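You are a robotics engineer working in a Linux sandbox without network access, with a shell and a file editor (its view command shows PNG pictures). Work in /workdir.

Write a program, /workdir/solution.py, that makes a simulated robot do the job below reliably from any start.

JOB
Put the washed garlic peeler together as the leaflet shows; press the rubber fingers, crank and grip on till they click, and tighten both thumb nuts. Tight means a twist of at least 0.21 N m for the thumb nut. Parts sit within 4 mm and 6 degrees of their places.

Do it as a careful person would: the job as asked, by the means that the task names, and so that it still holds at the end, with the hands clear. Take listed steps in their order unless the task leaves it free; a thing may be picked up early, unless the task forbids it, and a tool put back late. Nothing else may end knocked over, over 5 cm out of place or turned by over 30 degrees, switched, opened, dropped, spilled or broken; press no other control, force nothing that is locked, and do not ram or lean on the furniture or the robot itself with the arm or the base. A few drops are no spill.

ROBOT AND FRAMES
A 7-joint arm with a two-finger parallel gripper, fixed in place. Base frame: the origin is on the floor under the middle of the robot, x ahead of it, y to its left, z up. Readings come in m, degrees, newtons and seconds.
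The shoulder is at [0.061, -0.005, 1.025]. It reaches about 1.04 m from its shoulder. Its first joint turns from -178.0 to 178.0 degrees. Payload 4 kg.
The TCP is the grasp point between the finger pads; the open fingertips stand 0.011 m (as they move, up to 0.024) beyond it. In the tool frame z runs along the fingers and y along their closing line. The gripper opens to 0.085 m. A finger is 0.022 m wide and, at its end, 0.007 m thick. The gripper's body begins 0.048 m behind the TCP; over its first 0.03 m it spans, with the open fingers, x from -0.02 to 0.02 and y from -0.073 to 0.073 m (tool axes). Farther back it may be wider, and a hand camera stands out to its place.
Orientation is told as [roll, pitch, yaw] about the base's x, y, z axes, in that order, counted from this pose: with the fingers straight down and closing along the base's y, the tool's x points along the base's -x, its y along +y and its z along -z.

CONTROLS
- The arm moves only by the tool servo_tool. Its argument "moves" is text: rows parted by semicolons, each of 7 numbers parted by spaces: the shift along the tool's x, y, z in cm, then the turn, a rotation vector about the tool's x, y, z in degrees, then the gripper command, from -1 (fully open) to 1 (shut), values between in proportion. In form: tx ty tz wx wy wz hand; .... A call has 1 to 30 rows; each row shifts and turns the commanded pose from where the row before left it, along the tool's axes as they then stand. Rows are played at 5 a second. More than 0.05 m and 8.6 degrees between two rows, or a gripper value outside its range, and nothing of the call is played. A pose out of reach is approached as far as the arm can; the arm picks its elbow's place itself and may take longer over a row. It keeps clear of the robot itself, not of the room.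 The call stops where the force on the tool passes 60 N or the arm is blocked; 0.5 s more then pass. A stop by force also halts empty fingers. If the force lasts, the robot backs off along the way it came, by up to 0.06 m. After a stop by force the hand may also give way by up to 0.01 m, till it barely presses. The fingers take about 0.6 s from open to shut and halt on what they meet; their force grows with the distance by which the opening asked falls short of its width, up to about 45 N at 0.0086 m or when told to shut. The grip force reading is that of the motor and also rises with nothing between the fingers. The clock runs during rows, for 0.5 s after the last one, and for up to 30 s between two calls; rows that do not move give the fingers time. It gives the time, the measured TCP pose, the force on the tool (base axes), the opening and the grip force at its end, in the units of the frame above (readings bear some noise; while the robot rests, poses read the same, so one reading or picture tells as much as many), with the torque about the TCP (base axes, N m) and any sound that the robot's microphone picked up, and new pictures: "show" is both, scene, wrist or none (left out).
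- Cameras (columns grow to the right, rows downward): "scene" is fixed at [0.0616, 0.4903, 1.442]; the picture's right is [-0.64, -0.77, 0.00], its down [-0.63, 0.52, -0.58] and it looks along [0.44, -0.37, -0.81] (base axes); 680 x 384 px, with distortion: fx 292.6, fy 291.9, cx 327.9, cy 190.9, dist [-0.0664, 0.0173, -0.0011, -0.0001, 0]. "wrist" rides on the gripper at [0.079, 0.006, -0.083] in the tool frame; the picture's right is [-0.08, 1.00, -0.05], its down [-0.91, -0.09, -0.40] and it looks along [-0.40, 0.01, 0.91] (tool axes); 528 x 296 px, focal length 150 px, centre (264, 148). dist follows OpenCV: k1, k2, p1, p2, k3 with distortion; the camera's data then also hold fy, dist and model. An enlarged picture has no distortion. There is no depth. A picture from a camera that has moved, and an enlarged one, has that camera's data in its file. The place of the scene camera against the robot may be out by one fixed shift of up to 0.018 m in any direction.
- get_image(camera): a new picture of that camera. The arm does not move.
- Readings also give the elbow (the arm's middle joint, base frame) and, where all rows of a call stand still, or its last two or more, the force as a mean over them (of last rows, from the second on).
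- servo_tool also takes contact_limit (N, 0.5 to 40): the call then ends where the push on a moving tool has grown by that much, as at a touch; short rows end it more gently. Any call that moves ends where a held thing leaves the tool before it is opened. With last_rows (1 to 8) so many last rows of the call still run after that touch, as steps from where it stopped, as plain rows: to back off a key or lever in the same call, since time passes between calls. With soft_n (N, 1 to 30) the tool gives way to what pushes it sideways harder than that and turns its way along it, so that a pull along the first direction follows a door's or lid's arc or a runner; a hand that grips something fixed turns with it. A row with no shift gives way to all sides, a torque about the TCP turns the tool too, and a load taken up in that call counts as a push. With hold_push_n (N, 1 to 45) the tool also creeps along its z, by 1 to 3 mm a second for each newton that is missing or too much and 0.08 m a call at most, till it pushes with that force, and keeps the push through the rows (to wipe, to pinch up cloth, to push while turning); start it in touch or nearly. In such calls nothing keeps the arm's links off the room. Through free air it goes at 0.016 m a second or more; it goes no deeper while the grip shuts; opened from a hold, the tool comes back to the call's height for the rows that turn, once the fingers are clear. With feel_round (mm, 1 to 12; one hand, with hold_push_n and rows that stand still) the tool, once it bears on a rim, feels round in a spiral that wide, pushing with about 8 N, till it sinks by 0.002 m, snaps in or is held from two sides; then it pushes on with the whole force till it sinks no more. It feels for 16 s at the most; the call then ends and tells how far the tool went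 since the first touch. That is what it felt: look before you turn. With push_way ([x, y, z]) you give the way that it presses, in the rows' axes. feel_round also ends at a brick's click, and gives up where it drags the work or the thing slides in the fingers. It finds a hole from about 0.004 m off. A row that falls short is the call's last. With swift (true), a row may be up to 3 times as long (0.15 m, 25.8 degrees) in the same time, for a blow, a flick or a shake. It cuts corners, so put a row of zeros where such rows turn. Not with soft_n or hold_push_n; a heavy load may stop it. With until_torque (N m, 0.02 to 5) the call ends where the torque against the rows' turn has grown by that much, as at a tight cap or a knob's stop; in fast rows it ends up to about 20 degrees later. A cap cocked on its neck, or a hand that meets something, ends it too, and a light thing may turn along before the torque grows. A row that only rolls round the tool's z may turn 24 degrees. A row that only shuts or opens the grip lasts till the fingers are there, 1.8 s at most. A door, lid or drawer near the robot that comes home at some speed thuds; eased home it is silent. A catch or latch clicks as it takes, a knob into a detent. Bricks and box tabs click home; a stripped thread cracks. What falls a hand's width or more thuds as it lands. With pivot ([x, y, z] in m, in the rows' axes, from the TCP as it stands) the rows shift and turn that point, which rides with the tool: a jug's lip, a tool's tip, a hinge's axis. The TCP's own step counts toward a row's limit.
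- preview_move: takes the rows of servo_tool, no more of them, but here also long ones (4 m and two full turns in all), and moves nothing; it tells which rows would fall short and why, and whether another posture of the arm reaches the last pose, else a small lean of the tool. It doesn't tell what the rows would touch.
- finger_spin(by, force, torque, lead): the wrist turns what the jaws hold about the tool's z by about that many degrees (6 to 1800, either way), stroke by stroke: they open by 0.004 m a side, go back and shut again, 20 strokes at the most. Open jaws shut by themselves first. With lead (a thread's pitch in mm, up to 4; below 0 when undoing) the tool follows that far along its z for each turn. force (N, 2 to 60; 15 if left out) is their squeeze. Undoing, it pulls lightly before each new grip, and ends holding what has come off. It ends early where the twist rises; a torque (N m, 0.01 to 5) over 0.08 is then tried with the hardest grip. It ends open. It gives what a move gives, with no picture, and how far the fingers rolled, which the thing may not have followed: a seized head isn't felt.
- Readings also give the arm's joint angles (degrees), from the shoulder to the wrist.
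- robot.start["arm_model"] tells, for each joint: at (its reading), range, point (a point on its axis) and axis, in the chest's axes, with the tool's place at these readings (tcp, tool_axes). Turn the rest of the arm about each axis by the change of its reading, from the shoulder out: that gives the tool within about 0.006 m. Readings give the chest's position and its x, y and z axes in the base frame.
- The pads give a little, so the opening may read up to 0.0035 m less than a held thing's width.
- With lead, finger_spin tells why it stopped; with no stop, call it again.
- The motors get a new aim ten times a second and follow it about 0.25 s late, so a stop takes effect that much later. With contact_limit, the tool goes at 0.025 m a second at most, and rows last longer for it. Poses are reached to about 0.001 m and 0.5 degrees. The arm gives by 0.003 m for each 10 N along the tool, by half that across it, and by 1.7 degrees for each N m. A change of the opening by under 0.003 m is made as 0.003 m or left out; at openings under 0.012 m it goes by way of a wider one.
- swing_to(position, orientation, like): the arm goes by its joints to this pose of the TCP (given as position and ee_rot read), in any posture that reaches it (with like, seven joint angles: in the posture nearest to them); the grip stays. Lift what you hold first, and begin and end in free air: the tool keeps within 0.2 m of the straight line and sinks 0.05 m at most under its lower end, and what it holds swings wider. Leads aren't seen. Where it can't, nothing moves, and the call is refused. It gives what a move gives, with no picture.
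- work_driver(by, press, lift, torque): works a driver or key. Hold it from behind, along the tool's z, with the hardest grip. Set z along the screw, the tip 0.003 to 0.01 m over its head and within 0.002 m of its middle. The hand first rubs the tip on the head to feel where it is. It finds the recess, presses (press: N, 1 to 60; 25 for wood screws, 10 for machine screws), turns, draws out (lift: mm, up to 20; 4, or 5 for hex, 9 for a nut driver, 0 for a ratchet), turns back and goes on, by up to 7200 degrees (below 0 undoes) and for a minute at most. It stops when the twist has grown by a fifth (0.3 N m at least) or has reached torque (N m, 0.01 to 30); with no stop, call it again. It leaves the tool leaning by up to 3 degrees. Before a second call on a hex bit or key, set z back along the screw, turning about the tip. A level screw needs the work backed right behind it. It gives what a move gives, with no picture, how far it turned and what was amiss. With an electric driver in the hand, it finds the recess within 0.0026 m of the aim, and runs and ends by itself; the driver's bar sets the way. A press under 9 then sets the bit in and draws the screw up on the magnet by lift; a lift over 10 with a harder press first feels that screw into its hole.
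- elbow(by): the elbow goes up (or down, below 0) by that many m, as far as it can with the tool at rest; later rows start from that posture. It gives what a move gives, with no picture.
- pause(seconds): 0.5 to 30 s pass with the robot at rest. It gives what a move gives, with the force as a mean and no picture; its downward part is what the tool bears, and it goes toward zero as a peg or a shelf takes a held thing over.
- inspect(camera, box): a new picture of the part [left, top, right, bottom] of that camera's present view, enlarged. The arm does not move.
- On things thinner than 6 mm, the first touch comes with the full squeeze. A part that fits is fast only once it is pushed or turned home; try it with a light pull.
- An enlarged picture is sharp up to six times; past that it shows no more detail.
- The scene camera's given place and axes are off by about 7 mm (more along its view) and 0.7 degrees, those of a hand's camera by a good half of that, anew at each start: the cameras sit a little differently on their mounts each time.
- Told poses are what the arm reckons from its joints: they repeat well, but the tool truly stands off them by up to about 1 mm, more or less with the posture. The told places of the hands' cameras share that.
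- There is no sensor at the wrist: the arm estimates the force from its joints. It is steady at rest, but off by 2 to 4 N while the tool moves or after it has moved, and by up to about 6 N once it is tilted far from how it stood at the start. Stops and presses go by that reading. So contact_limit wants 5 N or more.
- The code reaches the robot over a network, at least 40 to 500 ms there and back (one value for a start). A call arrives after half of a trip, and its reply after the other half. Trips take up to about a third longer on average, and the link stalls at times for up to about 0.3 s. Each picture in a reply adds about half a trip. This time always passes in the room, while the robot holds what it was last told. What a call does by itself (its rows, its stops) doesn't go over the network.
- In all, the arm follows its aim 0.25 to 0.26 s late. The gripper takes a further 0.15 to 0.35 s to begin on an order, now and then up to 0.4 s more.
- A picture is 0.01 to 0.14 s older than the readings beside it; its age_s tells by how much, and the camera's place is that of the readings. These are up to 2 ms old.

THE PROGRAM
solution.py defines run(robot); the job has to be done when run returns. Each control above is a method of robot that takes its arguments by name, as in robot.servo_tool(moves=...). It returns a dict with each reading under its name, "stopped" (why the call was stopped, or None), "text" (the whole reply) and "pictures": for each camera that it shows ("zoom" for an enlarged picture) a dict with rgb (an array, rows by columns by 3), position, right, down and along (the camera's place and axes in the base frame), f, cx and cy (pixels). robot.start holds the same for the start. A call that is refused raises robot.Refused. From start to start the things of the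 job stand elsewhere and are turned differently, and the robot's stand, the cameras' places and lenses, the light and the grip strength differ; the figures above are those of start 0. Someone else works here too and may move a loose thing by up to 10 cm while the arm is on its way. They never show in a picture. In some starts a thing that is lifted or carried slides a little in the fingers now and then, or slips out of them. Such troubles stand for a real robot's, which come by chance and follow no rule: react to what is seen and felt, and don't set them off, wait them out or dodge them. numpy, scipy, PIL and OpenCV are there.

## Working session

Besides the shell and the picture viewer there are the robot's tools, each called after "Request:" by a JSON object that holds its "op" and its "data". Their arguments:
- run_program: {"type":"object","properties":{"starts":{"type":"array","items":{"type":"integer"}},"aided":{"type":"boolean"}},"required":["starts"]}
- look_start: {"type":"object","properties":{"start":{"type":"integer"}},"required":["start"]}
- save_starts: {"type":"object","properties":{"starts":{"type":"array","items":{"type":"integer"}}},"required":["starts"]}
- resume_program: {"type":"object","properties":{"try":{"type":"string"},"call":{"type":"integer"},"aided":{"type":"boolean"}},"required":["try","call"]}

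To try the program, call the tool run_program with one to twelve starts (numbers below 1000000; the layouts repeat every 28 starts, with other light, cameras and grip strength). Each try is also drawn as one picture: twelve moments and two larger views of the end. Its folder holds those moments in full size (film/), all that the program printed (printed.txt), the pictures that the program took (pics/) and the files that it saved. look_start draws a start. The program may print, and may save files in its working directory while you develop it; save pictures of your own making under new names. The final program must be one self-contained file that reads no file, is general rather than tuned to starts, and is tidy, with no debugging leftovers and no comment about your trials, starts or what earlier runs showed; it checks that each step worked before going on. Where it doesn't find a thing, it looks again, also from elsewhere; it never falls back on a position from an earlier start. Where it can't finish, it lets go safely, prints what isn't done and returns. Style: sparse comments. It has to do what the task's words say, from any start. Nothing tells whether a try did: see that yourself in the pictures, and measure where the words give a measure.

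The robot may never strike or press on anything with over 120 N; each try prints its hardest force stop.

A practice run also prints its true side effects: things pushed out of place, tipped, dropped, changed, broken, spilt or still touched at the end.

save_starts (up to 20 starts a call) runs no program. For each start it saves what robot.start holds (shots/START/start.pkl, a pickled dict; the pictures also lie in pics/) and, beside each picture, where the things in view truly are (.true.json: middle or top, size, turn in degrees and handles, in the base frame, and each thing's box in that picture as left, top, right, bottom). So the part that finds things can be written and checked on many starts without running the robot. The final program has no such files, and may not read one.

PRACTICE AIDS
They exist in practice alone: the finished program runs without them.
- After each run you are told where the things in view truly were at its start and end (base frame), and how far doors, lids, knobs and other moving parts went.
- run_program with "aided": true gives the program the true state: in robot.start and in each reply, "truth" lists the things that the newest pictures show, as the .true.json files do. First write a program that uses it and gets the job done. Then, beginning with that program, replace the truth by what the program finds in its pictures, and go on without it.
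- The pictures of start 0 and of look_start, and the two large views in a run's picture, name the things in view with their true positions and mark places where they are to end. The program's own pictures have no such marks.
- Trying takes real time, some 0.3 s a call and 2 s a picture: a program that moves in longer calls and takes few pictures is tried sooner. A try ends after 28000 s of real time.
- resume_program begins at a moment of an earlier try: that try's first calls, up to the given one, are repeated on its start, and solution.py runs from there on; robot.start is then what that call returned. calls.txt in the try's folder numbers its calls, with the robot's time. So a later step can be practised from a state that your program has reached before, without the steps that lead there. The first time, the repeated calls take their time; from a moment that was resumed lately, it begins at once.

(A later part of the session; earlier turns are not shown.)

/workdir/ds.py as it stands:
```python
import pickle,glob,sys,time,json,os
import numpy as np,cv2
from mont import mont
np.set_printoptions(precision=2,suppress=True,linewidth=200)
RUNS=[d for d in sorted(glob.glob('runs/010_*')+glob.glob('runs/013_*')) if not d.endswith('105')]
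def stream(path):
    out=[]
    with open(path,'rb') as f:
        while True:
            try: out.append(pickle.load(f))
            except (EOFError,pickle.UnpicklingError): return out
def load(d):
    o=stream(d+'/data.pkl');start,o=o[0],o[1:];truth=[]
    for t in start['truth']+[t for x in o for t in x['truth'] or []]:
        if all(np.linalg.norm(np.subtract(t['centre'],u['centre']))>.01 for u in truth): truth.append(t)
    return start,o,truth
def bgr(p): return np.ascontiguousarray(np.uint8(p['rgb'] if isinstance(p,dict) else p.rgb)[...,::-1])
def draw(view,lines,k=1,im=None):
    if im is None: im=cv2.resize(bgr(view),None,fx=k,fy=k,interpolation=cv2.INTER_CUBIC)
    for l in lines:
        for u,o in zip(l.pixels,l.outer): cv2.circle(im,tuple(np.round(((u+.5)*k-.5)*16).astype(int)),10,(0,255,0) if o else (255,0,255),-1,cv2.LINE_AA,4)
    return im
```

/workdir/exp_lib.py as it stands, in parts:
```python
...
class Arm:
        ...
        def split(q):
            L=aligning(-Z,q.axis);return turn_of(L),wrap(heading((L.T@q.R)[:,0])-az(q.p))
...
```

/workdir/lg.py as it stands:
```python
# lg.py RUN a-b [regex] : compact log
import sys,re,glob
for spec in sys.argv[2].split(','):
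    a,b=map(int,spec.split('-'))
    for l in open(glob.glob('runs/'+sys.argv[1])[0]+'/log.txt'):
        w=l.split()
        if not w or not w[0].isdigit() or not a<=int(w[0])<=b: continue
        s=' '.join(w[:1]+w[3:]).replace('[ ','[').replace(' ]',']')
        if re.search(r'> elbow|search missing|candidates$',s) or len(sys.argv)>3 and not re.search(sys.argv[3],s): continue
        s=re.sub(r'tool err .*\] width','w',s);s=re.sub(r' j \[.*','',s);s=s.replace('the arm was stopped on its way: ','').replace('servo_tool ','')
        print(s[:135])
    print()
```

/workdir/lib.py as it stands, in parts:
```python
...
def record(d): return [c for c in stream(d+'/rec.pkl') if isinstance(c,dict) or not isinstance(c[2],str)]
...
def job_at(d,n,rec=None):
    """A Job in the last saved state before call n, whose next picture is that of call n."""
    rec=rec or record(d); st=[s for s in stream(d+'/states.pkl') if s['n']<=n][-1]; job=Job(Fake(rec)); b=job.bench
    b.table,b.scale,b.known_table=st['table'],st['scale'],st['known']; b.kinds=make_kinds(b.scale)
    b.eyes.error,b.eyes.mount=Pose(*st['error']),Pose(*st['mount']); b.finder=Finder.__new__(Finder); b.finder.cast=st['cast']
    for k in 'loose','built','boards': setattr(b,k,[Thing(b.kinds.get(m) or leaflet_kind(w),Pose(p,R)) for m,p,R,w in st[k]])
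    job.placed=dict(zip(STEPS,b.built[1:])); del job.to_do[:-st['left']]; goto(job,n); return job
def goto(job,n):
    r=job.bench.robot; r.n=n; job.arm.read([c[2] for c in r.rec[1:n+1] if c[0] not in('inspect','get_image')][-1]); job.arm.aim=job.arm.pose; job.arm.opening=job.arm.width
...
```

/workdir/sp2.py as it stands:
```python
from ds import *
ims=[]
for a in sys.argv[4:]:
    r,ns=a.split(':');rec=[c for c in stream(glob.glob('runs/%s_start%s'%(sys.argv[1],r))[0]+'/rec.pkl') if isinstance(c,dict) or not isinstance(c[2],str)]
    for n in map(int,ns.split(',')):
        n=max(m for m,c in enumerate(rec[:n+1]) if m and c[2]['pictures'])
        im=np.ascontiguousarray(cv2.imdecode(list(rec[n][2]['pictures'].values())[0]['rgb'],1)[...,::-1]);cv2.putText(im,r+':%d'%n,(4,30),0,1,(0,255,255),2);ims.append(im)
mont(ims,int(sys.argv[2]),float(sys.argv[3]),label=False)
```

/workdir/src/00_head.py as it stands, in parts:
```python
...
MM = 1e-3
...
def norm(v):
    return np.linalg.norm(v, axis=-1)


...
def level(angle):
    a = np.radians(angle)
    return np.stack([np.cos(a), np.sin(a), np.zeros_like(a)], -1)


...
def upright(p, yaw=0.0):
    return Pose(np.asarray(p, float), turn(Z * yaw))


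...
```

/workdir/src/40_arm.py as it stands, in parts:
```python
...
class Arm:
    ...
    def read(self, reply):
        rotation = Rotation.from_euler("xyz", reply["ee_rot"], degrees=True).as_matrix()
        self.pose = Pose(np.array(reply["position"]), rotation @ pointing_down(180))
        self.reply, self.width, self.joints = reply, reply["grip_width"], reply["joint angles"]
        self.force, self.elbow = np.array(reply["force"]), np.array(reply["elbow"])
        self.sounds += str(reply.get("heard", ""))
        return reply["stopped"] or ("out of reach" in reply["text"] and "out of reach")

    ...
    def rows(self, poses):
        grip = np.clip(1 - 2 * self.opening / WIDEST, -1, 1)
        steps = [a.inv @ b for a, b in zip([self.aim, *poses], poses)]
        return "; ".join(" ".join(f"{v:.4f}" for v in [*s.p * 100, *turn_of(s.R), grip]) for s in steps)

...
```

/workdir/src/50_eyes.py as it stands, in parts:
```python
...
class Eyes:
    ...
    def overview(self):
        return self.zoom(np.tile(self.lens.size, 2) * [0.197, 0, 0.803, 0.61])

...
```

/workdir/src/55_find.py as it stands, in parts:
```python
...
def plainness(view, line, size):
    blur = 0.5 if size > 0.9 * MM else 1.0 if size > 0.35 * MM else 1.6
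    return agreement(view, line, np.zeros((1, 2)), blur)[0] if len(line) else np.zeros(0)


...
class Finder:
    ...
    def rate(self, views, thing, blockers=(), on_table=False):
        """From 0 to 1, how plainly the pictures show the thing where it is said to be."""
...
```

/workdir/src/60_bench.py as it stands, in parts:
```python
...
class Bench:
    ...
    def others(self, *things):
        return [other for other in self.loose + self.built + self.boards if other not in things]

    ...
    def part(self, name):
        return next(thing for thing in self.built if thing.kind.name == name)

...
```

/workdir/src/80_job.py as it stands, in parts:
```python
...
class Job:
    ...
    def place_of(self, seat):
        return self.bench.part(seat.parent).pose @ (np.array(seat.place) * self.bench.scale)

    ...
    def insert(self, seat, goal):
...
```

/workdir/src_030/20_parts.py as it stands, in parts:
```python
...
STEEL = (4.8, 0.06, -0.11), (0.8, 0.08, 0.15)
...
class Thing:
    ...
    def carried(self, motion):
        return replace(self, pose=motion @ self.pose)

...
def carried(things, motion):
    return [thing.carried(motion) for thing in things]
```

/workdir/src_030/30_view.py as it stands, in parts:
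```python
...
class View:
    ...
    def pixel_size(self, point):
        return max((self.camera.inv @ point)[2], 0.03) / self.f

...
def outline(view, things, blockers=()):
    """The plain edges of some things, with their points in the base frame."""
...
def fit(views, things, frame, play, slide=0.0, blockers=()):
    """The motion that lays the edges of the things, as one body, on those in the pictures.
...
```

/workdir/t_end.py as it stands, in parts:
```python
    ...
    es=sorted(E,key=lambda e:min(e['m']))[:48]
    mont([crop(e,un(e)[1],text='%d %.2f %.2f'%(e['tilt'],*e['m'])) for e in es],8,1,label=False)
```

View /workdir/v/m.png

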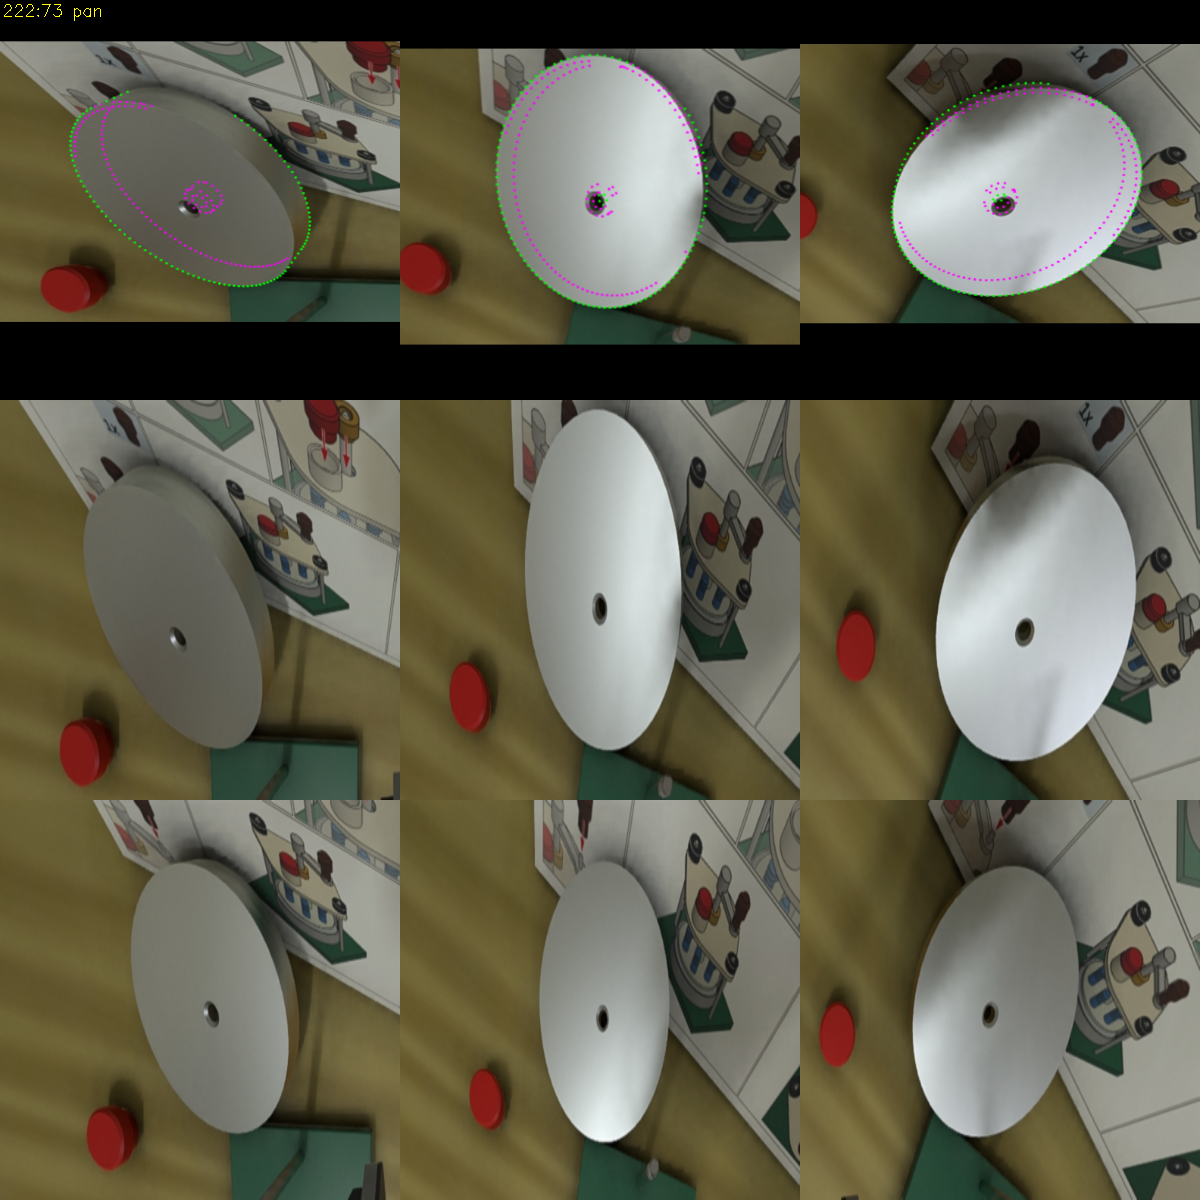

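```bash
cd /workdir; python lg.py 031_start218 0-999 'TROUBLE|mount' | cut -c1-200; python lg.py 031_start218 570-860 | cut -c1-200
```

```text
51 mount pan cpu 10 ======
86 mount collar cpu 12 ======
120 mount rotor cpu 14 ======
163 mount finger cpu 17 ======
205 mount finger cpu 21 ======
247 mount finger cpu 25 ======
258 TROUBLE the finger isn't where it was seen
310 mount finger cpu 41 ======
351 mount finger cpu 45 ======
415 mount finger cpu 55 ======
435 mount drum cpu 57 ======
454 mount lid cpu 57 ======
498 mount bush cpu 59 ======
541 mount stopper cpu 61 ======
583 mount nut cpu 62 ======
627 TROUBLE the nut isn't seen in its place
697 TROUBLE the nut doesn't go on
710 TROUBLE the nut doesn't go on
748 TROUBLE the nut doesn't go on
761 TROUBLE the nut doesn't go on
855 mount nut cpu 96 ======
881 mount crank cpu 97 ======
943 mount grip cpu 104 ======

574 measure nut off [-0.2 0. -3.] z 103.1 tilt 0.1 score 0.92
578 > finger_spin {'by': 410.2886982745752, 'force': 15, 'torque': 0.35, 'lead': 1.25} z864.6 F [-0.3, -1.7, 0.7] w39.2 fingers rolled:
579 spin 0 rolled 410 False
583 measure nut off [0. 0.5 -4.] z 102.1 tilt 0.2 score 0.91
583 mount nut cpu 62 ======
585 grasp cost 1.7 att [-7. -13. 0. -28.] w26 r0.74
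588 examine nut[603 509 746] tilt0 s0.91
592 check_hold nut change [-0.5 -0. 0.3] [-0. -1.1 -0.] score 0.65 w 26.5
593 fetch nut w 26.5/26.4
597 check_hold nut* change [0. 0. 0.] [0. 0. 0.] score 1.23 w 26.5
601 set_down nut[362 467 746] tilt0 s0.00 att [14. -8. 0. 58.]
601 grasp cost 0.0 att [0. 0. 0. -57.] w26 r0.56
605 examine nut[362 466 746] tilt0 s0.94
609 check_hold nut change [-1.2 0. 0.2] [-0.1 -0.7 -0.] score 0.76 w 25.9
610 fetch nut w 25.9/26.4
612 sight base moved [4.4 -3.7] score 0.36
615 check_hold nut* change [0. 0. 0.] [0. 0. 0.] score 1.16 w 25.9
617 > {'contact_limit': 8} z876.9 F [1.7, -1.3, -0.9] w25.9 stopped in row 8: touch
618 > {'contact_limit': 8} z876.8 F [1.8, -2.2, -0.6] w25.9 stopped in row 6: touch
618 lower err [0.2 0.6 8.6] [0.2 -0.1 0.] F [1.8 -2.2 -0.6]
619 check_hold nut* change [0. 0. 0.] [0. 0. 0.] score 1.19 w 25.9
620 > {'hold_push_n': 8, 'feel_round': 4} z871.5 F [1.6, -2.5, -0.2] w25.9 the tool went since the first touch: [0.0034, -0.0034, -0.00
621 lower err [0.1 0. 3.3] [0.4 -0. 0.1] F [0.2 -3. 4.1]
622 > {} z871.5 F [1.6, -1.8, -1.2] w34.8 heard: thud
627 TROUBLE the nut isn't seen in its place
630 candidates nut[666 168 746] tilt180 s0.78, nut[665 169 746] tilt0 s0.78, nut[659 170 753] tilt90 s0.35
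638 scrutinise True nut[666 168 746] tilt179 s0.91
638 grasp cost 11.8 att [39. -22. 0. 60.] w26 r0.62
642 examine nut[666 169 746] tilt180 s0.88
646 check_hold nut change [-0.5 0. 0.2] [0. 0.1 0.] score 0.77 w 26.5
647 fetch nut w 26.5/26.4
650 check_hold nut* change [0. 0. 0.] [0. 0. 0.] score 0.86 w 26.5
654 set_down nut[647 92 753] tilt90 s0.00 att [45. 2. 0. -87.]
660 scrutinise True nut[653 92 753] tilt90 s0.78
660 grasp cost 2.0 att [-60. 1. 0. -91.] w26 r0.60
664 examine nut[654 91 753] tilt90 s0.73
668 check_hold nut change [0.4 0.1 -0.2] [-0.1 0.2 0.] score 0.59 w 25.9
669 fetch nut w 25.9/26.4
673 check_hold nut* change [0. 0. 0.] [0. 0. 0.] score 1.10 w 25.9
677 set_down nut[617 122 746] tilt0 s0.00 att [27. 14. 0. -61.]
677 grasp cost 0.0 att [0. -0. 0. -12.] w26 r0.57
680 examine nut[617 120 746] tilt0 s0.95
684 check_hold nut change [-0.8 0. 0.] [-0. -1.1 -0.] score 0.77 w 26.5
685 fetch nut w 26.5/26.4
687 sight base moved [0.8 -0.4] score 0.46
690 check_hold nut* change [0. 0. 0.] [0. 0. 0.] score 1.16 w 26.5
692 > {'contact_limit': 8} z876.3 F [-0.3, -1.6, 1.1] w26.5 stopped in row 7: touch
693 > {'contact_limit': 8} z876.2 F [0.0, -2.0, 0.8] w26.5 stopped in row 6: touch
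693 lower err [0.4 0.2 8.3] [0.2 0.2 0.1] F [0. -2. 0.8]
694 check_hold nut* change [0. 0. 0.] [0. 0. 0.] score 1.21 w 26.5
695 > {'hold_push_n': 8, 'feel_round': 4} z859.7 F [1.1, -1.6, 0.8] w26.5 the tool went since the first touch: [0.0031, -0.0072, -0.016
696 lower err [0.1 0. -0.8] [0.1 0.1 0.1] F [1.3 -1.7 -1.2]
697 TROUBLE the nut doesn't go on
700 sight base moved [-0. 0.] score 0.43
703 check_hold nut* change [0. 0. 0.] [0. 0. 0.] score 1.01 w 26.5
705 > {'contact_limit': 8} z874.7 F [0.0, -1.9, 0.7] w26.5 stopped in row 8: touch
706 > {'contact_limit': 8} z874.7 F [-0.4, -2.0, 0.7] w26.5 stopped in row 5: touch
706 lower err [0.3 0.2 6.8] [-0.2 -0.2 -0.] F [-0.4 -2. 0.7]
707 check_hold nut* change [0. 0. 0.] [0. 0. 0.] score 0.98 w 26.5
708 > {'hold_push_n': 8, 'feel_round': 4} z858.7 F [1.1, -3.1, 3.6] w26.5 the tool went since the first touch: [-0.0004, -0.0142, -0.01
709 lower err [-0.4 0. -0.8] [0. -0.1 -0.3] F [1. -1. 0.6]
710 TROUBLE the nut doesn't go on
713 > {'contact_limit': 8} z768.1 F [0.3, -3.2, 1.6] w26.5 stopped in row 10: touch
714 > {'contact_limit': 8} z768.1 F [0.7, -4.0, -0.1] w26.5 stopped in row 4: touch
714 lower err [0. 0.3 14.5] [-0.1 0.1 0.1] F [0.7 -4. -0.1]
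716 lay_aside at [587.2 152. 739.7]
720 candidates nut[586 151 746] tilt180 s0.80, nut[585 151 746] tilt0 s0.79, nut[367 148 753] tilt90 s0.46
720 candidates nut[432 387 766] tilt90 s0.28, nut[435 255 766] tilt90 s0.27, nut[430 386 760] tilt0 s0.25
720 candidates nut[420 272 769] tilt90 s0.39, nut[430 259 769] tilt90 s0.32
720 candidates nut[423 270 793] tilt90 s0.43, nut[427 274 786] tilt180 s0.40, nut[451 261 786] tilt180 s0.22
720 candidates nut[406 338 839] tilt180 s0.26, nut[424 268 846] tilt90 s0.25, nut[406 333 846] tilt90 s0.24
726 scrutinise True nut[585 151 746] tilt1 s0.92
728 grasp cost 0.0 att [0. 0. 0. -16.] w26 r0.55
731 examine nut[585 151 746] tilt0 s0.94
735 check_hold nut change [-0.7 0. 0.3] [-0.1 -0.6 -0.] score 0.79 w 25.7
736 fetch nut w 25.7/26.4
738 sight base moved [1.1 0.6] score 0.77
741 check_hold nut* change [0. 0. 0.] [0. 0. 0.] score 1.13 w 25.7
743 > {'contact_limit': 8} z876.8 F [0.8, -2.4, 0.9] w25.7 stopped in row 7: touch
744 > {'contact_limit': 8} z876.8 F [1.4, -3.0, 1.1] w25.7 stopped in row 4: touch
744 lower err [-0.2 0. 8.6] [-0. -0.1 -0.3] F [1.4 -3. 1.1]
745 check_hold nut* change [0. 0. 0.] [0. 0. 0.] score 1.19 w 25.7
746 > {'hold_push_n': 8, 'feel_round': 4} z860.7 F [0.1, -3.5, 2.5] w25.7 the tool went since the first touch: [0.0045, -0.0076, -0.015
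747 lower err [0.2 -0.5 -0.8] [-0.2 -0.2 -0.1] F [0.4 -1.8 -1.2]
748 TROUBLE the nut doesn't go on
751 sight base moved [0.2 -0.2] score 0.76
754 check_hold nut* change [0. 0. 0.] [0. 0. 0.] score 1.09 w 25.7
756 > {'contact_limit': 8} z876.4 F [1.5, -2.8, 1.4] w25.7 stopped in row 7: touch
757 > {'contact_limit': 8} z876.4 F [2.3, -2.9, -0.2] w25.7 stopped in row 6: touch
757 lower err [0.5 0.6 8.2] [0. -0.2 -0.1] F [2.3 -2.9 -0.2]
758 check_hold nut* change [0. 0. 0.] [0. 0. 0.] score 1.10 w 25.7
759 > {'hold_push_n': 8, 'feel_round': 4} z860.5 F [0.2, -2.6, 2.6] w25.7 the tool went since the first touch: [0.0066, -0.0064, -0.015
760 lower err [0.3 0. -0.8] [-0. -0.1 -0.1] F [0.3 -1.3 0.3]
761 TROUBLE the nut doesn't go on
764 > {'contact_limit': 8} z767.8 F [1.5, -1.5, -0.6] w25.7 stopped in row 11: touch
765 > {'contact_limit': 8} z767.8 F [1.1, -1.8, 0.5] w25.7 stopped in row 4: touch
765 lower err [0.7 0.1 13.9] [-0.1 -0. 0.] F [1.1 -1.8 0.5]
767 lay_aside at [587.2 137. 739.7]
771 candidates nut[589 137 746] tilt180 s0.76, nut[589 137 746] tilt0 s0.75, nut[584 134 753] tilt90 s0.38
771 candidates nut[430 385 760] tilt0 s0.33, nut[429 386 760] tilt180 s0.32, nut[444 247 766] tilt90 s0.31
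771 candidates nut[432 257 769] tilt90 s0.37, nut[449 244 769] tilt90 s0.30
771 candidates nut[427 276 793] tilt90 s0.56, nut[425 281 786] tilt180 s0.40, nut[445 253 793] tilt90 s0.22
771 candidates nut[403 340 839] tilt0 s0.42, nut[426 264 846] tilt90 s0.25, nut[535 259 839] tilt180 s0.21
777 scrutinise True nut[588 137 747] tilt1 s0.93
779 grasp cost 0.0 att [0. 0. 0. -15.] w26 r0.55
782 examine nut[588 137 746] tilt0 s0.94
786 check_hold nut change [-0.8 0. 0.2] [-0. -0.7 -0.] score 0.84 w 26.5
787 fetch nut w 26.5/26.4
789 sight base moved [-5. 3.2] score 0.79
792 check_hold nut* change [0. 0. 0.] [0. 0. 0.] score 1.17 w 26.5
794 > {'contact_limit': 8} z876.8 F [0.9, -0.8, 0.8] w26.5 stopped in row 7: touch
795 > {'contact_limit': 8} z876.8 F [1.4, -0.8, 0.7] w26.5 stopped in row 4: touch
795 lower err [0.1 -0.4 8.7] [0.2 0.1 -0.2] F [1.4 -0.8 0.7]
796 check_hold nut* change [0. 0. 0.] [0. 0. 0.] score 1.12 w 26.5
797 > {'hold_push_n': 8, 'feel_round': 4} z868.4 F [0.8, -0.6, 0.1] w26.5 the tool went since the first touch: [-0.0032, 0.0018, -0.008
798 lower err [0. 0. 0.3] [0.1 0.2 -0.2] F [0.6 -1. -0.1]
804 measure nut off [-1.8 1.4 0.5] z 106.8 tilt 0.1 score 0.91
808 > finger_spin {'by': 1800.0, 'force': 15, 'torque': 0.35, 'lead': 1.25} z867.8 F [0.7, -1.6, -0.1] w39.2 fingers rolled: 920.0 | st
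809 spin 0 rolled 920 False
813 measure nut off [-2. 1.5 -3.] z 103.2 tilt 0.3 score 0.92
817 > finger_spin {'by': 856.1298750527009, 'force': 15, 'torque': 0.35, 'lead': 1.25} z864.9 F [-0.1, -2.2, -0.1] w38.9 fingers rolled
818 spin 0 rolled 856 False
822 measure nut off [-1.8 1.3 -5.7] z 100.3 tilt 0.3 score 0.92
826 > finger_spin {'by': 864.0, 'force': 35, 'torque': 0.35, 'lead': 1.25} z862.8 F [0.4, -2.0, -0.6] w38.9 fingers rolled: 864.0 | str
827 spin 0 rolled 864 False
831 > finger_spin {'by': 864.0, 'force': 35, 'torque': 0.35, 'lead': 1.25} z861.6 F [-0.3, -2.3, -0.5] w39.7 fingers rolled: 513.0 | st
832 spin 1 rolled 513 False
836 > finger_spin {'by': 864.0, 'force': 35, 'torque': 0.35, 'lead': 1.25} z862.6 F [-0.4, -2.4, -0.5] w38.9 fingers rolled: 47.0 | str
837 spin 1 rolled 47 False
841 > finger_spin {'by': 864.0, 'force': 35, 'torque': 0.35, 'lead': 1.25} z862.5 F [-0.4, -1.8, 0.4] w39.7 fingers rolled: 2.0 | strok
842 spin 2 rolled 2 False
846 > finger_spin {'by': 864.0, 'force': 35, 'torque': 0.35, 'lead': 1.25} z863.6 F [0.1, -2.3, -0.9] w39.7 fingers rolled: 20.0 | stro
847 spin 2 rolled 20 False
851 measure nut off [-1.5 0.5 -7.1] z 98.8 tilt 0.3 score 0.92
855 measure nut off [-1.9 1.5 -7.1] z 98.8 tilt 0.1 score 0.93
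855 mount nut cpu 96 ======
857 grasp cost 1.5 att [0. -0. 0. 91.] w21 r0.70
859 examine crank[773 16 748] tilt0 s0.83
```

```bash
cd /workdir && export OMP_NUM_THREADS=1 && python sp2.py 031 3 1.0 218:612,687,700,738,751,789 && for d in runs/0{26,29,30,31}_*; do echo -n "$(basename $d) "; grep -A400 "mount stopper" $d/log.txt | grep "sight base" | sed 's/.*moved//' | tr '\n' ' '; echo; done | cut -c1-220
```

```text
026_start154  [ 0.6 -0.1] score 0.65  [-0.5  0.1] score 0.72 
026_start155  [0.3 0.2] score 0.90  [-0.3 -0.5] score 0.61 
026_start160  [-0.4  0.4] score 0.89  [ 0.1 -0.4] score 0.97 
026_start162  [ 0.  -0.3] score 0.62  [-0.   0.3] score 0.64 
026_start165  [ 0.2 -0.9] score 0.53  [0.3 0.4] score 0.54 
026_start166 
026_start167  [-0.   0.3] score 0.76  [0.1 0.3] score 0.92 
026_start168  [0.1 0.1] score 0.76  [-0.4 -0.3] score 0.65 
026_start169  [ 0.2 -0.1] score 0.60  [-0.   0.1] score 0.87 
026_start170  [ 0.1 -0.1] score 0.59  [-0.2  1. ] score 0.95 
026_start171  [ 0.  -0.1] score 0.58  [0.7 0.4] score 0.84 
026_start172  [-0.3 -0.6] score 0.80  [ 0.5 -0.1] score 0.69 
029_start189  [0.5 0.3] score 0.48  [-0.6 -0.1] score 0.93 
029_start190  [ 0.4 -0.3] score 0.67  [ 0.1 -0.1] score 0.72 
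029_start191  [-0.1  0.1] score 0.73  [-0.  -0.2] score 0.85 
029_start192  [ 1.1 -0. ] score 0.85  [-0.8 -0.1] score 0.92 
029_start193 
029_start194  [-0.2  0.2] score 0.97  [ 0.4 -0.1] score 0.68 
029_start195  [-0.3 -0. ] score 0.74  [ 0.4 -0.1] score 0.59 
029_start196  [ 0.3 -0.4] score 0.75  [-0.3  0.1] score 0.67 
029_start197  [ 0.8 -0.1] score 0.59  [-0.6  0.6] score 0.95 
029_start198  [-0.3  0.2] score 0.50  [-0.   0.2] score 0.95 
029_start199  [0.2 0.3] score 0.57  [ 0.1 -0.4] score 0.95 
029_start200  [-1.  -0.1] score 0.78  [ 0.3 -0.2] score 0.71 
030_start201  [ 0.  -0.2] score 0.90  [-0.  1.] score 0.90 
030_start202 
030_start203 
030_start204  [-0.1  0.2] score 0.84  [ 0.  -0.2] score 0.83 
030_start205  [-1.5 -1.2] score 0.48  [1.1 1.3] score 0.86 
030_start206 
030_start207 
030_start208  [ 0.4 -0.4] score 0.81  [-0.1  1.1] score 0.93 
030_start209 
030_start210  [-0.2 -0.4] score 0.55 
031_start211  [ 0.1 -0.2] score 0.86  [-0.1  0.4] score 0.78 
031_start212  [-0.   0.1] score 0.50  [-0.2 -0.7] score 0.60 
031_start213  [-0.3  0. ] score 0.90  [0.5 0.6] score 0.46 
031_start214  [0.5 0.2] score 0.74  [-0.2  0.1] score 0.70 
031_start215  [-0.1 -0.1] score 0.50  [0.9 0.7] score 0.84 
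031_start216  [-0.1 -0. ] score 0.63  [0.3 0.3] score 0.92 
031_start217  [ 1.3 -0.5] score 0.41  [-0.8  0.1] score 0.70 
031_start218  [ 0.8 -0.3] score 0.80  [ 4.4 -3.7] score 0.36  [ 0.8 -0.4] score 0.46  [-0.  0.] score 0.43  [1.1 0.6] score 0.77  [ 0.2 -0.2] score 0.76  [-5.   3.2] score 0.79 
031_start219  [-0.1  0.1] score 0.62  [-0.  -0.3] score 0.89 
031_start220  [-0.2 -0. ] score 0.77  [ 0.3 -0.3] score 0.90 
031_start221  [ 0.  -0.4] score 0.48  [0.  0.4] score 0.76 
031_start222 
```

View /workdir/v/m.png

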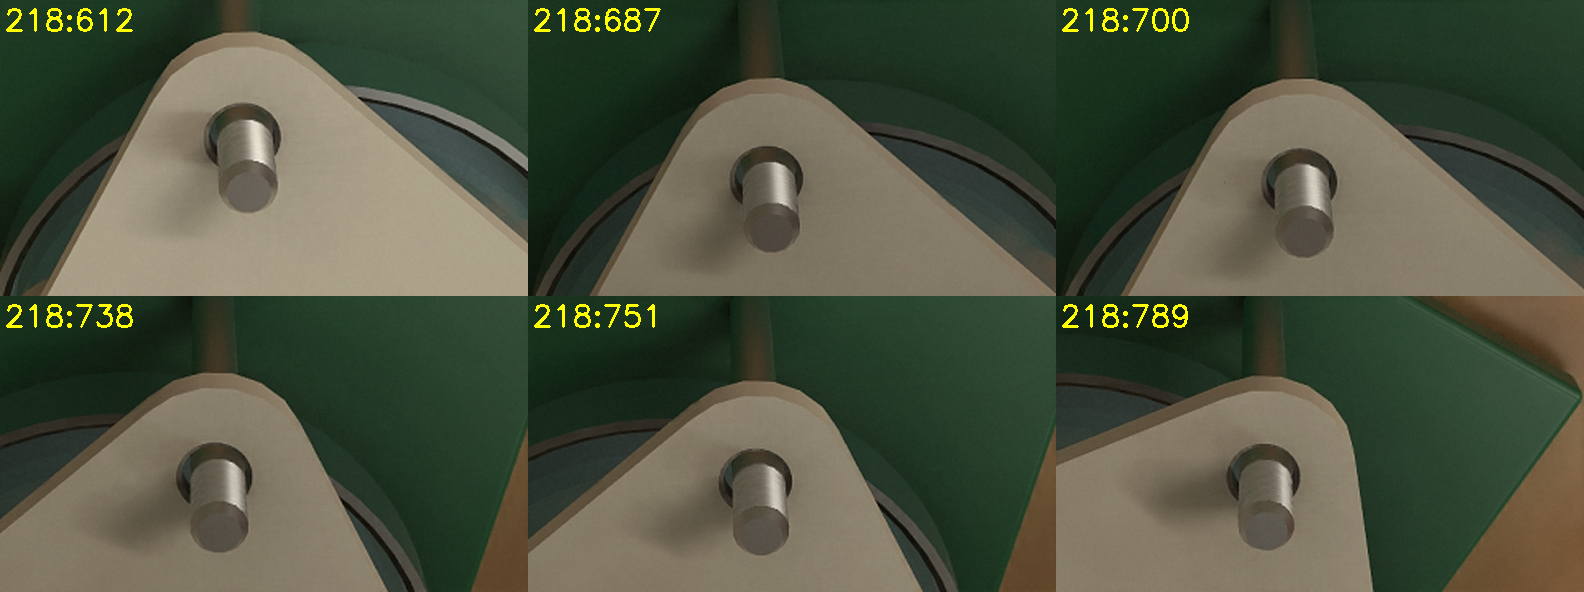

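```bash
cd /workdir && export OMP_NUM_THREADS=1 && cat > /tmp/s.py <<'EOF'
import sys; sys.path.insert(0,'/workdir')
from lib import *
np.set_printoptions(precision=1,suppress=True)
d='runs/031_start218';rec=record(d);job=job_at(d,612,rec);b=job.bench;seat=job.to_do[0];base=b.part('base');rows=[]
for n in 612,738,789:
    goto(job,n);v=b.eyes.overview();bl=b.others(base);row=[]
    entry=job.place_of(seat)+Z*seat.depth*b.scale
    for slide in 8*MM,.1*MM:
        m=fit([v],[base],upright(entry),[3,3,0,0,0,0],slide,bl);f=base.carried(m)
        print(n,slide,m.p/MM,b.finder.rate([v],f,bl), plainness(v,outline(v,[f],bl),v.pixel_size(entry)).mean(), v.pixel_size(entry), v.pixel_size(base.middle))
        row.append(draw(v,[outline(v,[f],bl)]))
    rows.append(np.hstack(row))
cv2.imwrite('v/m.png',np.vstack(rows))
EOF
python /tmp/s.py
```

```text
612 0.008 [ 4.4 -3.7 -0. ] 0.3598650631314533 0.3720487774629014 0.00012608774057132975 0.00018697240707296142
612 0.0001 [ 0.7 -0.2  0. ] 0.5347235982941555 0.5347235982941554 0.00012608774057132975 0.00018697240707296142
738 0.008 [-0.6  0.9  0. ] 0.8730194694213376 0.7899206738832415 0.00012816776027161736 0.00018959675659240116
738 0.0001 [-0.6  0.9  0. ] 0.8730194694213376 0.7899206738832415 0.00012816776027161736 0.00018959675659240116
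789 0.008 [-0.7  1.   0. ] 0.9497617986356277 0.9094624844721427 0.00013307979874143817 0.00019397918796059963
789 0.0001 [-0.7  1.   0. ] 0.9498421957858975 0.9096344537963414 0.00013307979874143817 0.00019397918796059963
```

View /workdir/v/m.png

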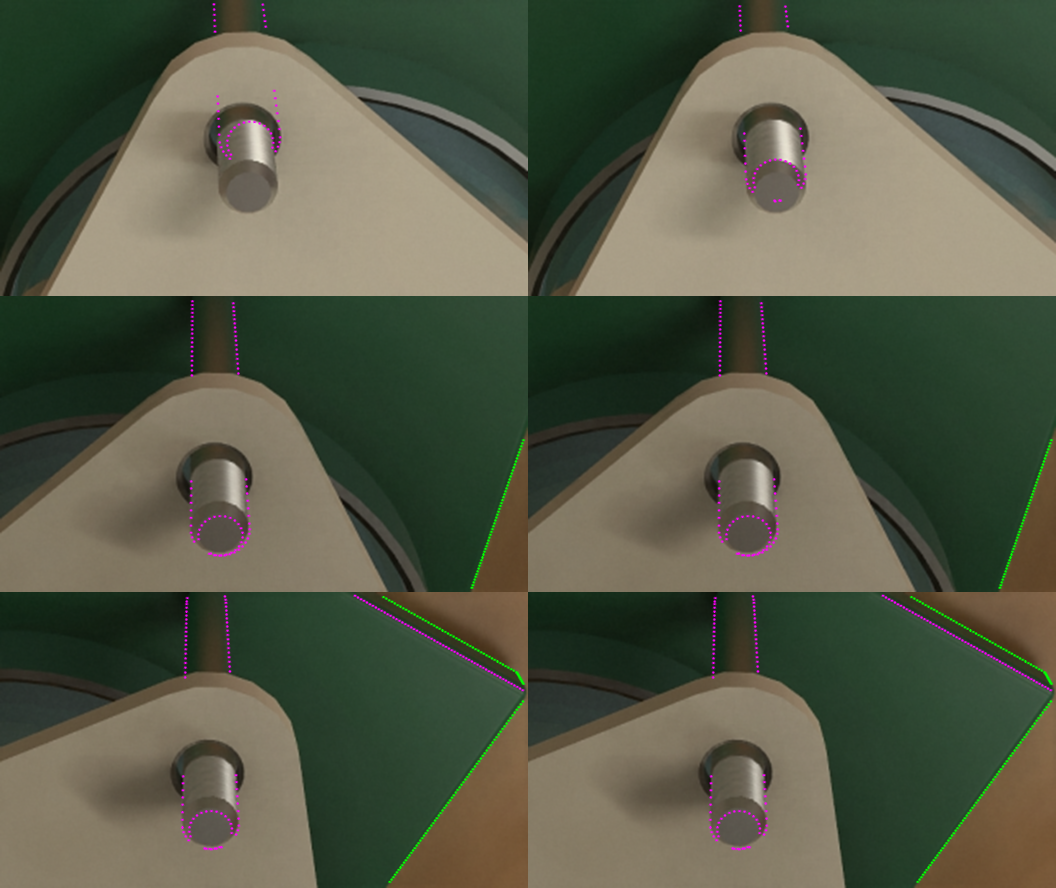

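```bash
cd /workdir && export OMP_NUM_THREADS=1 && cat > t_rod.py <<'EOF'
from lib import *
import re as _re
np.set_printoptions(precision=1,suppress=True,linewidth=200)
rng=np.random.default_rng(0);R={}
for d in sorted(glob.glob('runs/0[23][9601]_start*'))[int(sys.argv[1])::2]:
    if d[5:8] not in('026','029','030','031'): continue
    txt=open(d+'/log.txt').read()
    if 'mount stopper' not in txt: continue
    ns=[int(l.split()[0]) for l in txt.split('mount stopper')[1].split('\n') if 'sight base' in l]
    rec=record(d)
    for n in ns[:3]:
        job=job_at(d,min(n,612) if '218' in d else n,rec);goto(job,n);b=job.bench;seat=job.to_do[0];base=b.part('base')
        if seat.name!='nut': continue
        v=b.eyes.overview();bl=b.others(base);entry=job.place_of(seat)+Z*seat.depth*b.scale
        rods=replace(base,kind=replace(base.kind,solids=base.kind.solids[2:],colour=STEEL))
        ref=fit([v],[rods],upright(entry),[3,3,0,0,0,0],2*MM,bl).p
        old=fit([v],[base],upright(entry),[3,3,0,0,0,0],2*MM,bl).p
        out=[]
        for name,t in ('base',base),('rods',rods):
            e=[]
            for k in range(6):
                j=level(rng.uniform(0,360))*rng.uniform(0,5)*MM*(k>0);s=t.carried(upright(j))
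                e.append(norm(fit([v],[s],upright(entry),[3,3,0,0,0,0],8*MM,bl).p+j-ref)/MM)
            out.append(np.array(e))
        print(d[-3:],n,(old-ref)[:2]/MM,'%.2f %.2f'%(b.finder.rate([v],base.carried(upright(old)),bl),b.finder.rate([v],rods.carried(upright(ref)),bl)),*out,flush=True)
EOF
(python t_rod.py 0 > /tmp/a.txt 2>&1 & python t_rod.py 1 > /tmp/b.txt 2>&1; wait); cat /tmp/a.txt /tmp/b.txt
```

```text
154 536 [ 0.1 -0.1] 0.59 0.54 [0.2 0.2 0.2 0.2 0.2 0.2] [0. 0. 0. 0. 0. 0.]
154 579 [-0.  0.] 0.72 0.79 [0.  7.4 0.  0.  7.4 0. ] [0. 0. 0. 0. 0. 0.]
160 574 [0.  0.2] 0.89 0.78 [0.2 1.3 0.2 0.2 0.9 0.2] [0. 1. 0. 0. 0. 0.]
160 607 [-0.1 -0.2] 0.97 0.86 [0.2 0.2 0.2 0.2 0.2 0.2] [1. 0. 1. 1. 1. 1.]
165 517 [ 0. -0.] 0.53 0.84 [0. 0. 0. 0. 0. 0.] [0. 0. 0. 0. 0. 0.]
165 550 [-0. -0.] 0.54 0.84 [0. 0. 0. 0. 0. 0.] [0. 0. 0. 0. 0. 0.]
167 575 [0. 0.] 0.76 0.75 [0. 0. 0. 0. 0. 0.] [0. 0. 0. 0. 0. 0.]
167 619 [-0.3 -0. ] 0.92 0.84 [0.3 1.1 0.3 0.2 0.2 0.2] [0.  0.  0.  0.9 0.  0. ]
169 528 [-0. -0.] 0.60 0.88 [0. 0. 0. 0. 0. 0.] [0. 0. 0. 0. 0. 0.]
169 570 [-0.1 -0.1] 0.87 0.85 [0.2 0.9 0.2 0.2 0.9 0.9] [0. 0. 0. 0. 0. 0.]
171 543 [-0. -0.] 0.58 0.84 [0.  0.  0.  2.1 0.  0. ] [0. 0. 0. 0. 0. 0.]
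171 577 [0.6 0.1] 0.84 0.70 [0.6 0.6 0.6 0.6 1.1 2.1] [0.  0.  0.  0.  0.9 0. ]
189 574 [-0.  0.] 0.48 0.86 [0. 0. 0. 0. 0. 0.] [0. 0. 0. 0. 0. 0.]
189 606 [-0.4 -0.2] 0.93 0.73 [0.5 0.5 0.5 0.5 0.5 0.5] [0. 0. 0. 0. 0. 0.]
191 528 [-0.3  0.1] 0.73 0.81 [0.3 0.3 0.3 0.3 0.3 0.3] [0. 0. 0. 0. 0. 0.]
191 561 [-0.3 -0.3] 0.85 0.82 [0.4 0.5 0.4 0.5 0.4 0.4] [0. 0. 0. 0. 0. 0.]
195 496 [-0.1 -0. ] 0.74 0.84 [0.1 0.1 0.1 0.1 0.1 0.1] [0. 0. 0. 0. 0. 0.]
195 552 [-0.1 -0.2] 0.59 0.78 [0.3 0.3 0.3 0.3 0.3 0.3] [0. 0. 0. 0. 0. 0.]
197 559 [-0. -0.] 0.59 0.90 [0. 0. 0. 0. 0. 0.] [0. 0. 0. 0. 0. 0.]
197 595 [-0.3 -0. ] 0.95 0.75 [0.4 0.3 0.3 0.8 0.3 0.3] [0. 0. 0. 0. 0. 0.]
199 489 [-0.1 -0. ] 0.57 0.79 [0.1 0.1 0.1 0.1 0.1 0.1] [0. 0. 0. 0. 0. 0.]
199 542 [-0.1 -0.1] 0.95 0.61 [0.1 5.4 7.4 0.1 8.  0.1] [0. 0. 0. 0. 0. 0.]
201 606 [-0.2 -0.1] 0.90 0.71 [0.2 0.2 0.2 0.2 0.2 1.1] [0.  0.  0.  6.9 0.  0. ]
201 685 [-0.4  0.9] 0.90 0.68 [1.  0.8 1.  1.  1.  0.5] [0. 0. 0. 0. 0. 0.]
205 876 [-0. -0.] 0.48 0.86 [0. 0. 0. 0. 0. 0.] [0. 0. 0. 0. 0. 0.]
205 962 [-0.4 -0. ] 0.86 0.88 [0.4 0.7 0.7 0.4 0.4 0.4] [0. 0. 0. 0. 0. 0.]
211 673 [-0.5  0.2] 0.86 0.78 [0.5 0.5 0.5 0.4 0.5 0.4] [0. 0. 0. 0. 0. 0.]
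211 720 [-0.  -0.3] 0.78 0.84 [0.3 0.3 0.3 0.3 0.3 0.3] [0. 0. 0. 0. 0. 0.]
213 514 [-0.  0.] 0.90 0.74 [0. 0. 0. 0. 0. 0.] [0. 0. 0. 0. 0. 0.]
213 556 [-0.2  0. ] 0.46 0.78 [0.2 0.2 0.2 0.2 0.2 0.2] [0. 0. 0. 0. 0. 0.]
215 465 [-0.2  0. ] 0.50 0.80 [0.2 0.2 0.2 0.2 0.2 0.2] [0. 0. 0. 0. 0. 0.]
215 499 [-0.4  0.1] 0.87 0.84 [0.4 0.4 0.6 0.4 0.4 0.4] [0. 0. 0. 0. 0. 0.]
217 632 [ 0. -0.] 0.41 0.86 [0. 0. 0. 0. 0. 0.] [0. 0. 0. 0. 0. 0.]
217 664 [-0.2 -0.1] 0.70 0.73 [0.3 1.3 0.3 3.  1.3 1. ] [0. 0. 0. 0. 0. 0.]
219 553 [-0.2  0. ] 0.62 0.75 [0.2 0.2 0.2 0.2 0.2 0.2] [0. 0. 0. 0. 0. 0.]
219 585 [-0.2 -0.3] 0.89 0.76 [0.4 0.4 0.4 0.6 0.7 0.4] [0. 0. 0. 0. 0. 0.]
221 519 [-0.  0.] 0.48 0.84 [0. 0. 0. 0. 0. 0.] [0. 0. 0. 0. 0. 0.]
221 567 [-0.4 -0.1] 0.76 0.82 [0.4 0.4 0.4 0.4 0.4 0.4] [0. 0. 0. 0. 0. 0.]
155 495 [-0.   0.2] 0.90 0.89 [0.2 0.2 1.3 0.2 0.2 0.2] [0. 1. 0. 0. 0. 0.]
155 527 [0. 0.] 0.61 0.90 [0. 0. 0. 0. 0. 0.] [0. 0. 0. 0. 0. 0.]
162 562 [-0. -0.] 0.62 0.85 [0. 0. 0. 0. 0. 0.] [0. 0. 0. 0. 0. 0.]
162 609 [-0.  -0.2] 0.17 0.78 [0.2 0.2 0.2 0.3 0.2 0.2] [0. 0. 0. 0. 0. 0.]
168 516 [-0. -0.] 0.76 0.84 [0. 0. 0. 0. 0. 0.] [0. 0. 0. 0. 0. 0.]
168 549 [ 0.  -0.5] 0.19 0.79 [0.1 0.  0.5 1.  0.  0.1] [0. 0. 0. 0. 0. 0.]
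170 520 [-0. -0.] 0.59 0.86 [0. 0. 0. 0. 0. 0.] [0. 0. 0. 0. 0. 0.]
170 557 [-0.6 -1. ] 0.92 0.66 [0.3 0.3 0.3 0.5 0.3 0.5] [1. 0. 0. 0. 1. 0.]
172 550 [-0. -0.] 0.80 0.74 [0. 0. 8. 0. 0. 0.] [0. 0. 0. 0. 0. 0.]
172 703 [-0.   0.1] 0.69 0.83 [0.1 0.1 0.1 0.1 0.1 0.1] [0. 0. 0. 0. 0. 0.]
190 525 [-0.1 -0. ] 0.67 0.84 [0.1 0.1 0.1 2.7 0.1 0.1] [0. 0. 0. 0. 0. 0.]
190 587 [-0.1  0. ] 0.72 0.65 [0.1 0.1 0.1 6.6 0.7 6.6] [0.  7.3 0.  6.4 6.9 0. ]
192 532 [-0.5  0.1] 0.85 0.83 [0.4 0.5 0.5 0.4 0.5 0.4] [0. 0. 0. 0. 0. 0.]
192 579 [-0.4 -0.2] 0.92 0.80 [0.4 0.4 0.4 0.4 0.4 0.4] [0. 0. 0. 0. 0. 0.]
194 561 [-0.  -0.1] 0.97 0.79 [0.1 0.1 8.1 0.1 0.1 0.1] [0. 0. 0. 0. 0. 0.]
194 603 [0. 0.] 0.68 0.77 [0.  1.8 0.  0.  0.  0. ] [0. 0. 0. 0. 0. 0.]
196 634 [-0.  0.] 0.75 0.83 [0. 0. 0. 0. 0. 0.] [0. 0. 0. 0. 0. 0.]
196 685 [-0.1 -0.3] 0.67 0.82 [0.3 0.3 0.3 0.3 1.1 0.3] [0. 0. 0. 0. 0. 0.]
198 525 [-0. -0.] 0.50 0.82 [0. 0. 0. 0. 0. 0.] [0. 0. 0. 0. 0. 0.]
198 576 [-0.1 -0. ] 0.95 0.83 [0.1 1.7 0.1 0.1 0.1 0.1] [0. 0. 0. 0. 0. 0.]
200 568 [0. 0.] 0.78 0.72 [0. 0. 0. 0. 0. 0.] [0.  0.  0.  0.  7.4 0. ]
200 619 [-0.3 -0. ] 0.71 0.75 [0.3 0.3 0.3 0.3 0.3 0.3] [0. 0. 0. 0. 0. 0.]
204 703 [-0.3  0.3] 0.84 0.84 [0.4 0.4 0.4 0.4 0.4 0.4] [0. 0. 0. 0. 0. 0.]
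204 745 [-0.  -0.1] 0.83 0.71 [0.1 0.1 0.1 0.1 0.1 0.1] [0. 0. 0. 0. 0. 0.]
208 618 [-0.1 -0. ] 0.81 0.84 [0.1 0.1 0.1 0.1 0.1 0.1] [0. 0. 0. 0. 0. 0.]
208 651 [-0.4 -0.1] 0.96 0.75 [0.6 0.6 0.6 0.4 0.6 0.4] [0. 0. 0. 0. 0. 0.]
210 867 [-0.1  0. ] 0.55 0.86 [0.1 0.1 0.1 0.1 0.1 0.1] [0. 0. 0. 0. 0. 0.]
212 503 [ 0. -0.] 0.50 0.83 [0. 0. 0. 0. 0. 0.] [0. 0. 0. 0. 0. 0.]
212 545 [-0.1 -0.4] 0.60 0.77 [0.4 0.4 0.4 0.4 0.4 0.4] [0. 0. 0. 0. 0. 0.]
214 552 [-0.1 -0. ] 0.74 0.57 [0.1 7.2 0.1 0.1 0.1 0.1] [0. 0. 0. 0. 0. 0.]
214 588 [-0.5 -0. ] 0.70 0.81 [0.5 0.5 0.5 0.5 0.5 0.5] [0. 0. 0. 0. 0. 0.]
216 636 [-0.3  0.2] 0.63 0.79 [0.3 0.3 0.3 0.3 0.3 0.3] [0. 0. 0. 0. 0. 0.]
216 668 [-0.1  0.4] 0.92 0.83 [0.5 0.5 0.5 0.5 0.5 0.5] [0. 0. 0. 0. 0. 0.]
218 553 [-0. -0.] 0.80 0.87 [0. 0. 0. 0. 0. 0.] [0. 0. 0. 0. 0. 0.]
218 612 [-0.  0.] 0.69 0.72 [6.8 0.1 1.6 0.1 7.  5.9] [0.  7.  0.  0.  7.1 0. ]
218 687 [-0.  0.] 0.74 0.67 [0.  0.  7.5 3.1 0.  7.5] [0. 0. 0. 0. 0. 0.]
220 571 [-0.5  0.1] 0.77 0.80 [0.5 0.5 0.5 0.5 0.5 0.5] [0. 0. 0. 0. 0. 0.]
220 679 [0.2 0.1] 0.90 0.70 [0.2 0.2 0.2 0.2 0.3 0.2] [0.  0.  7.3 0.  0.  0. ]
```

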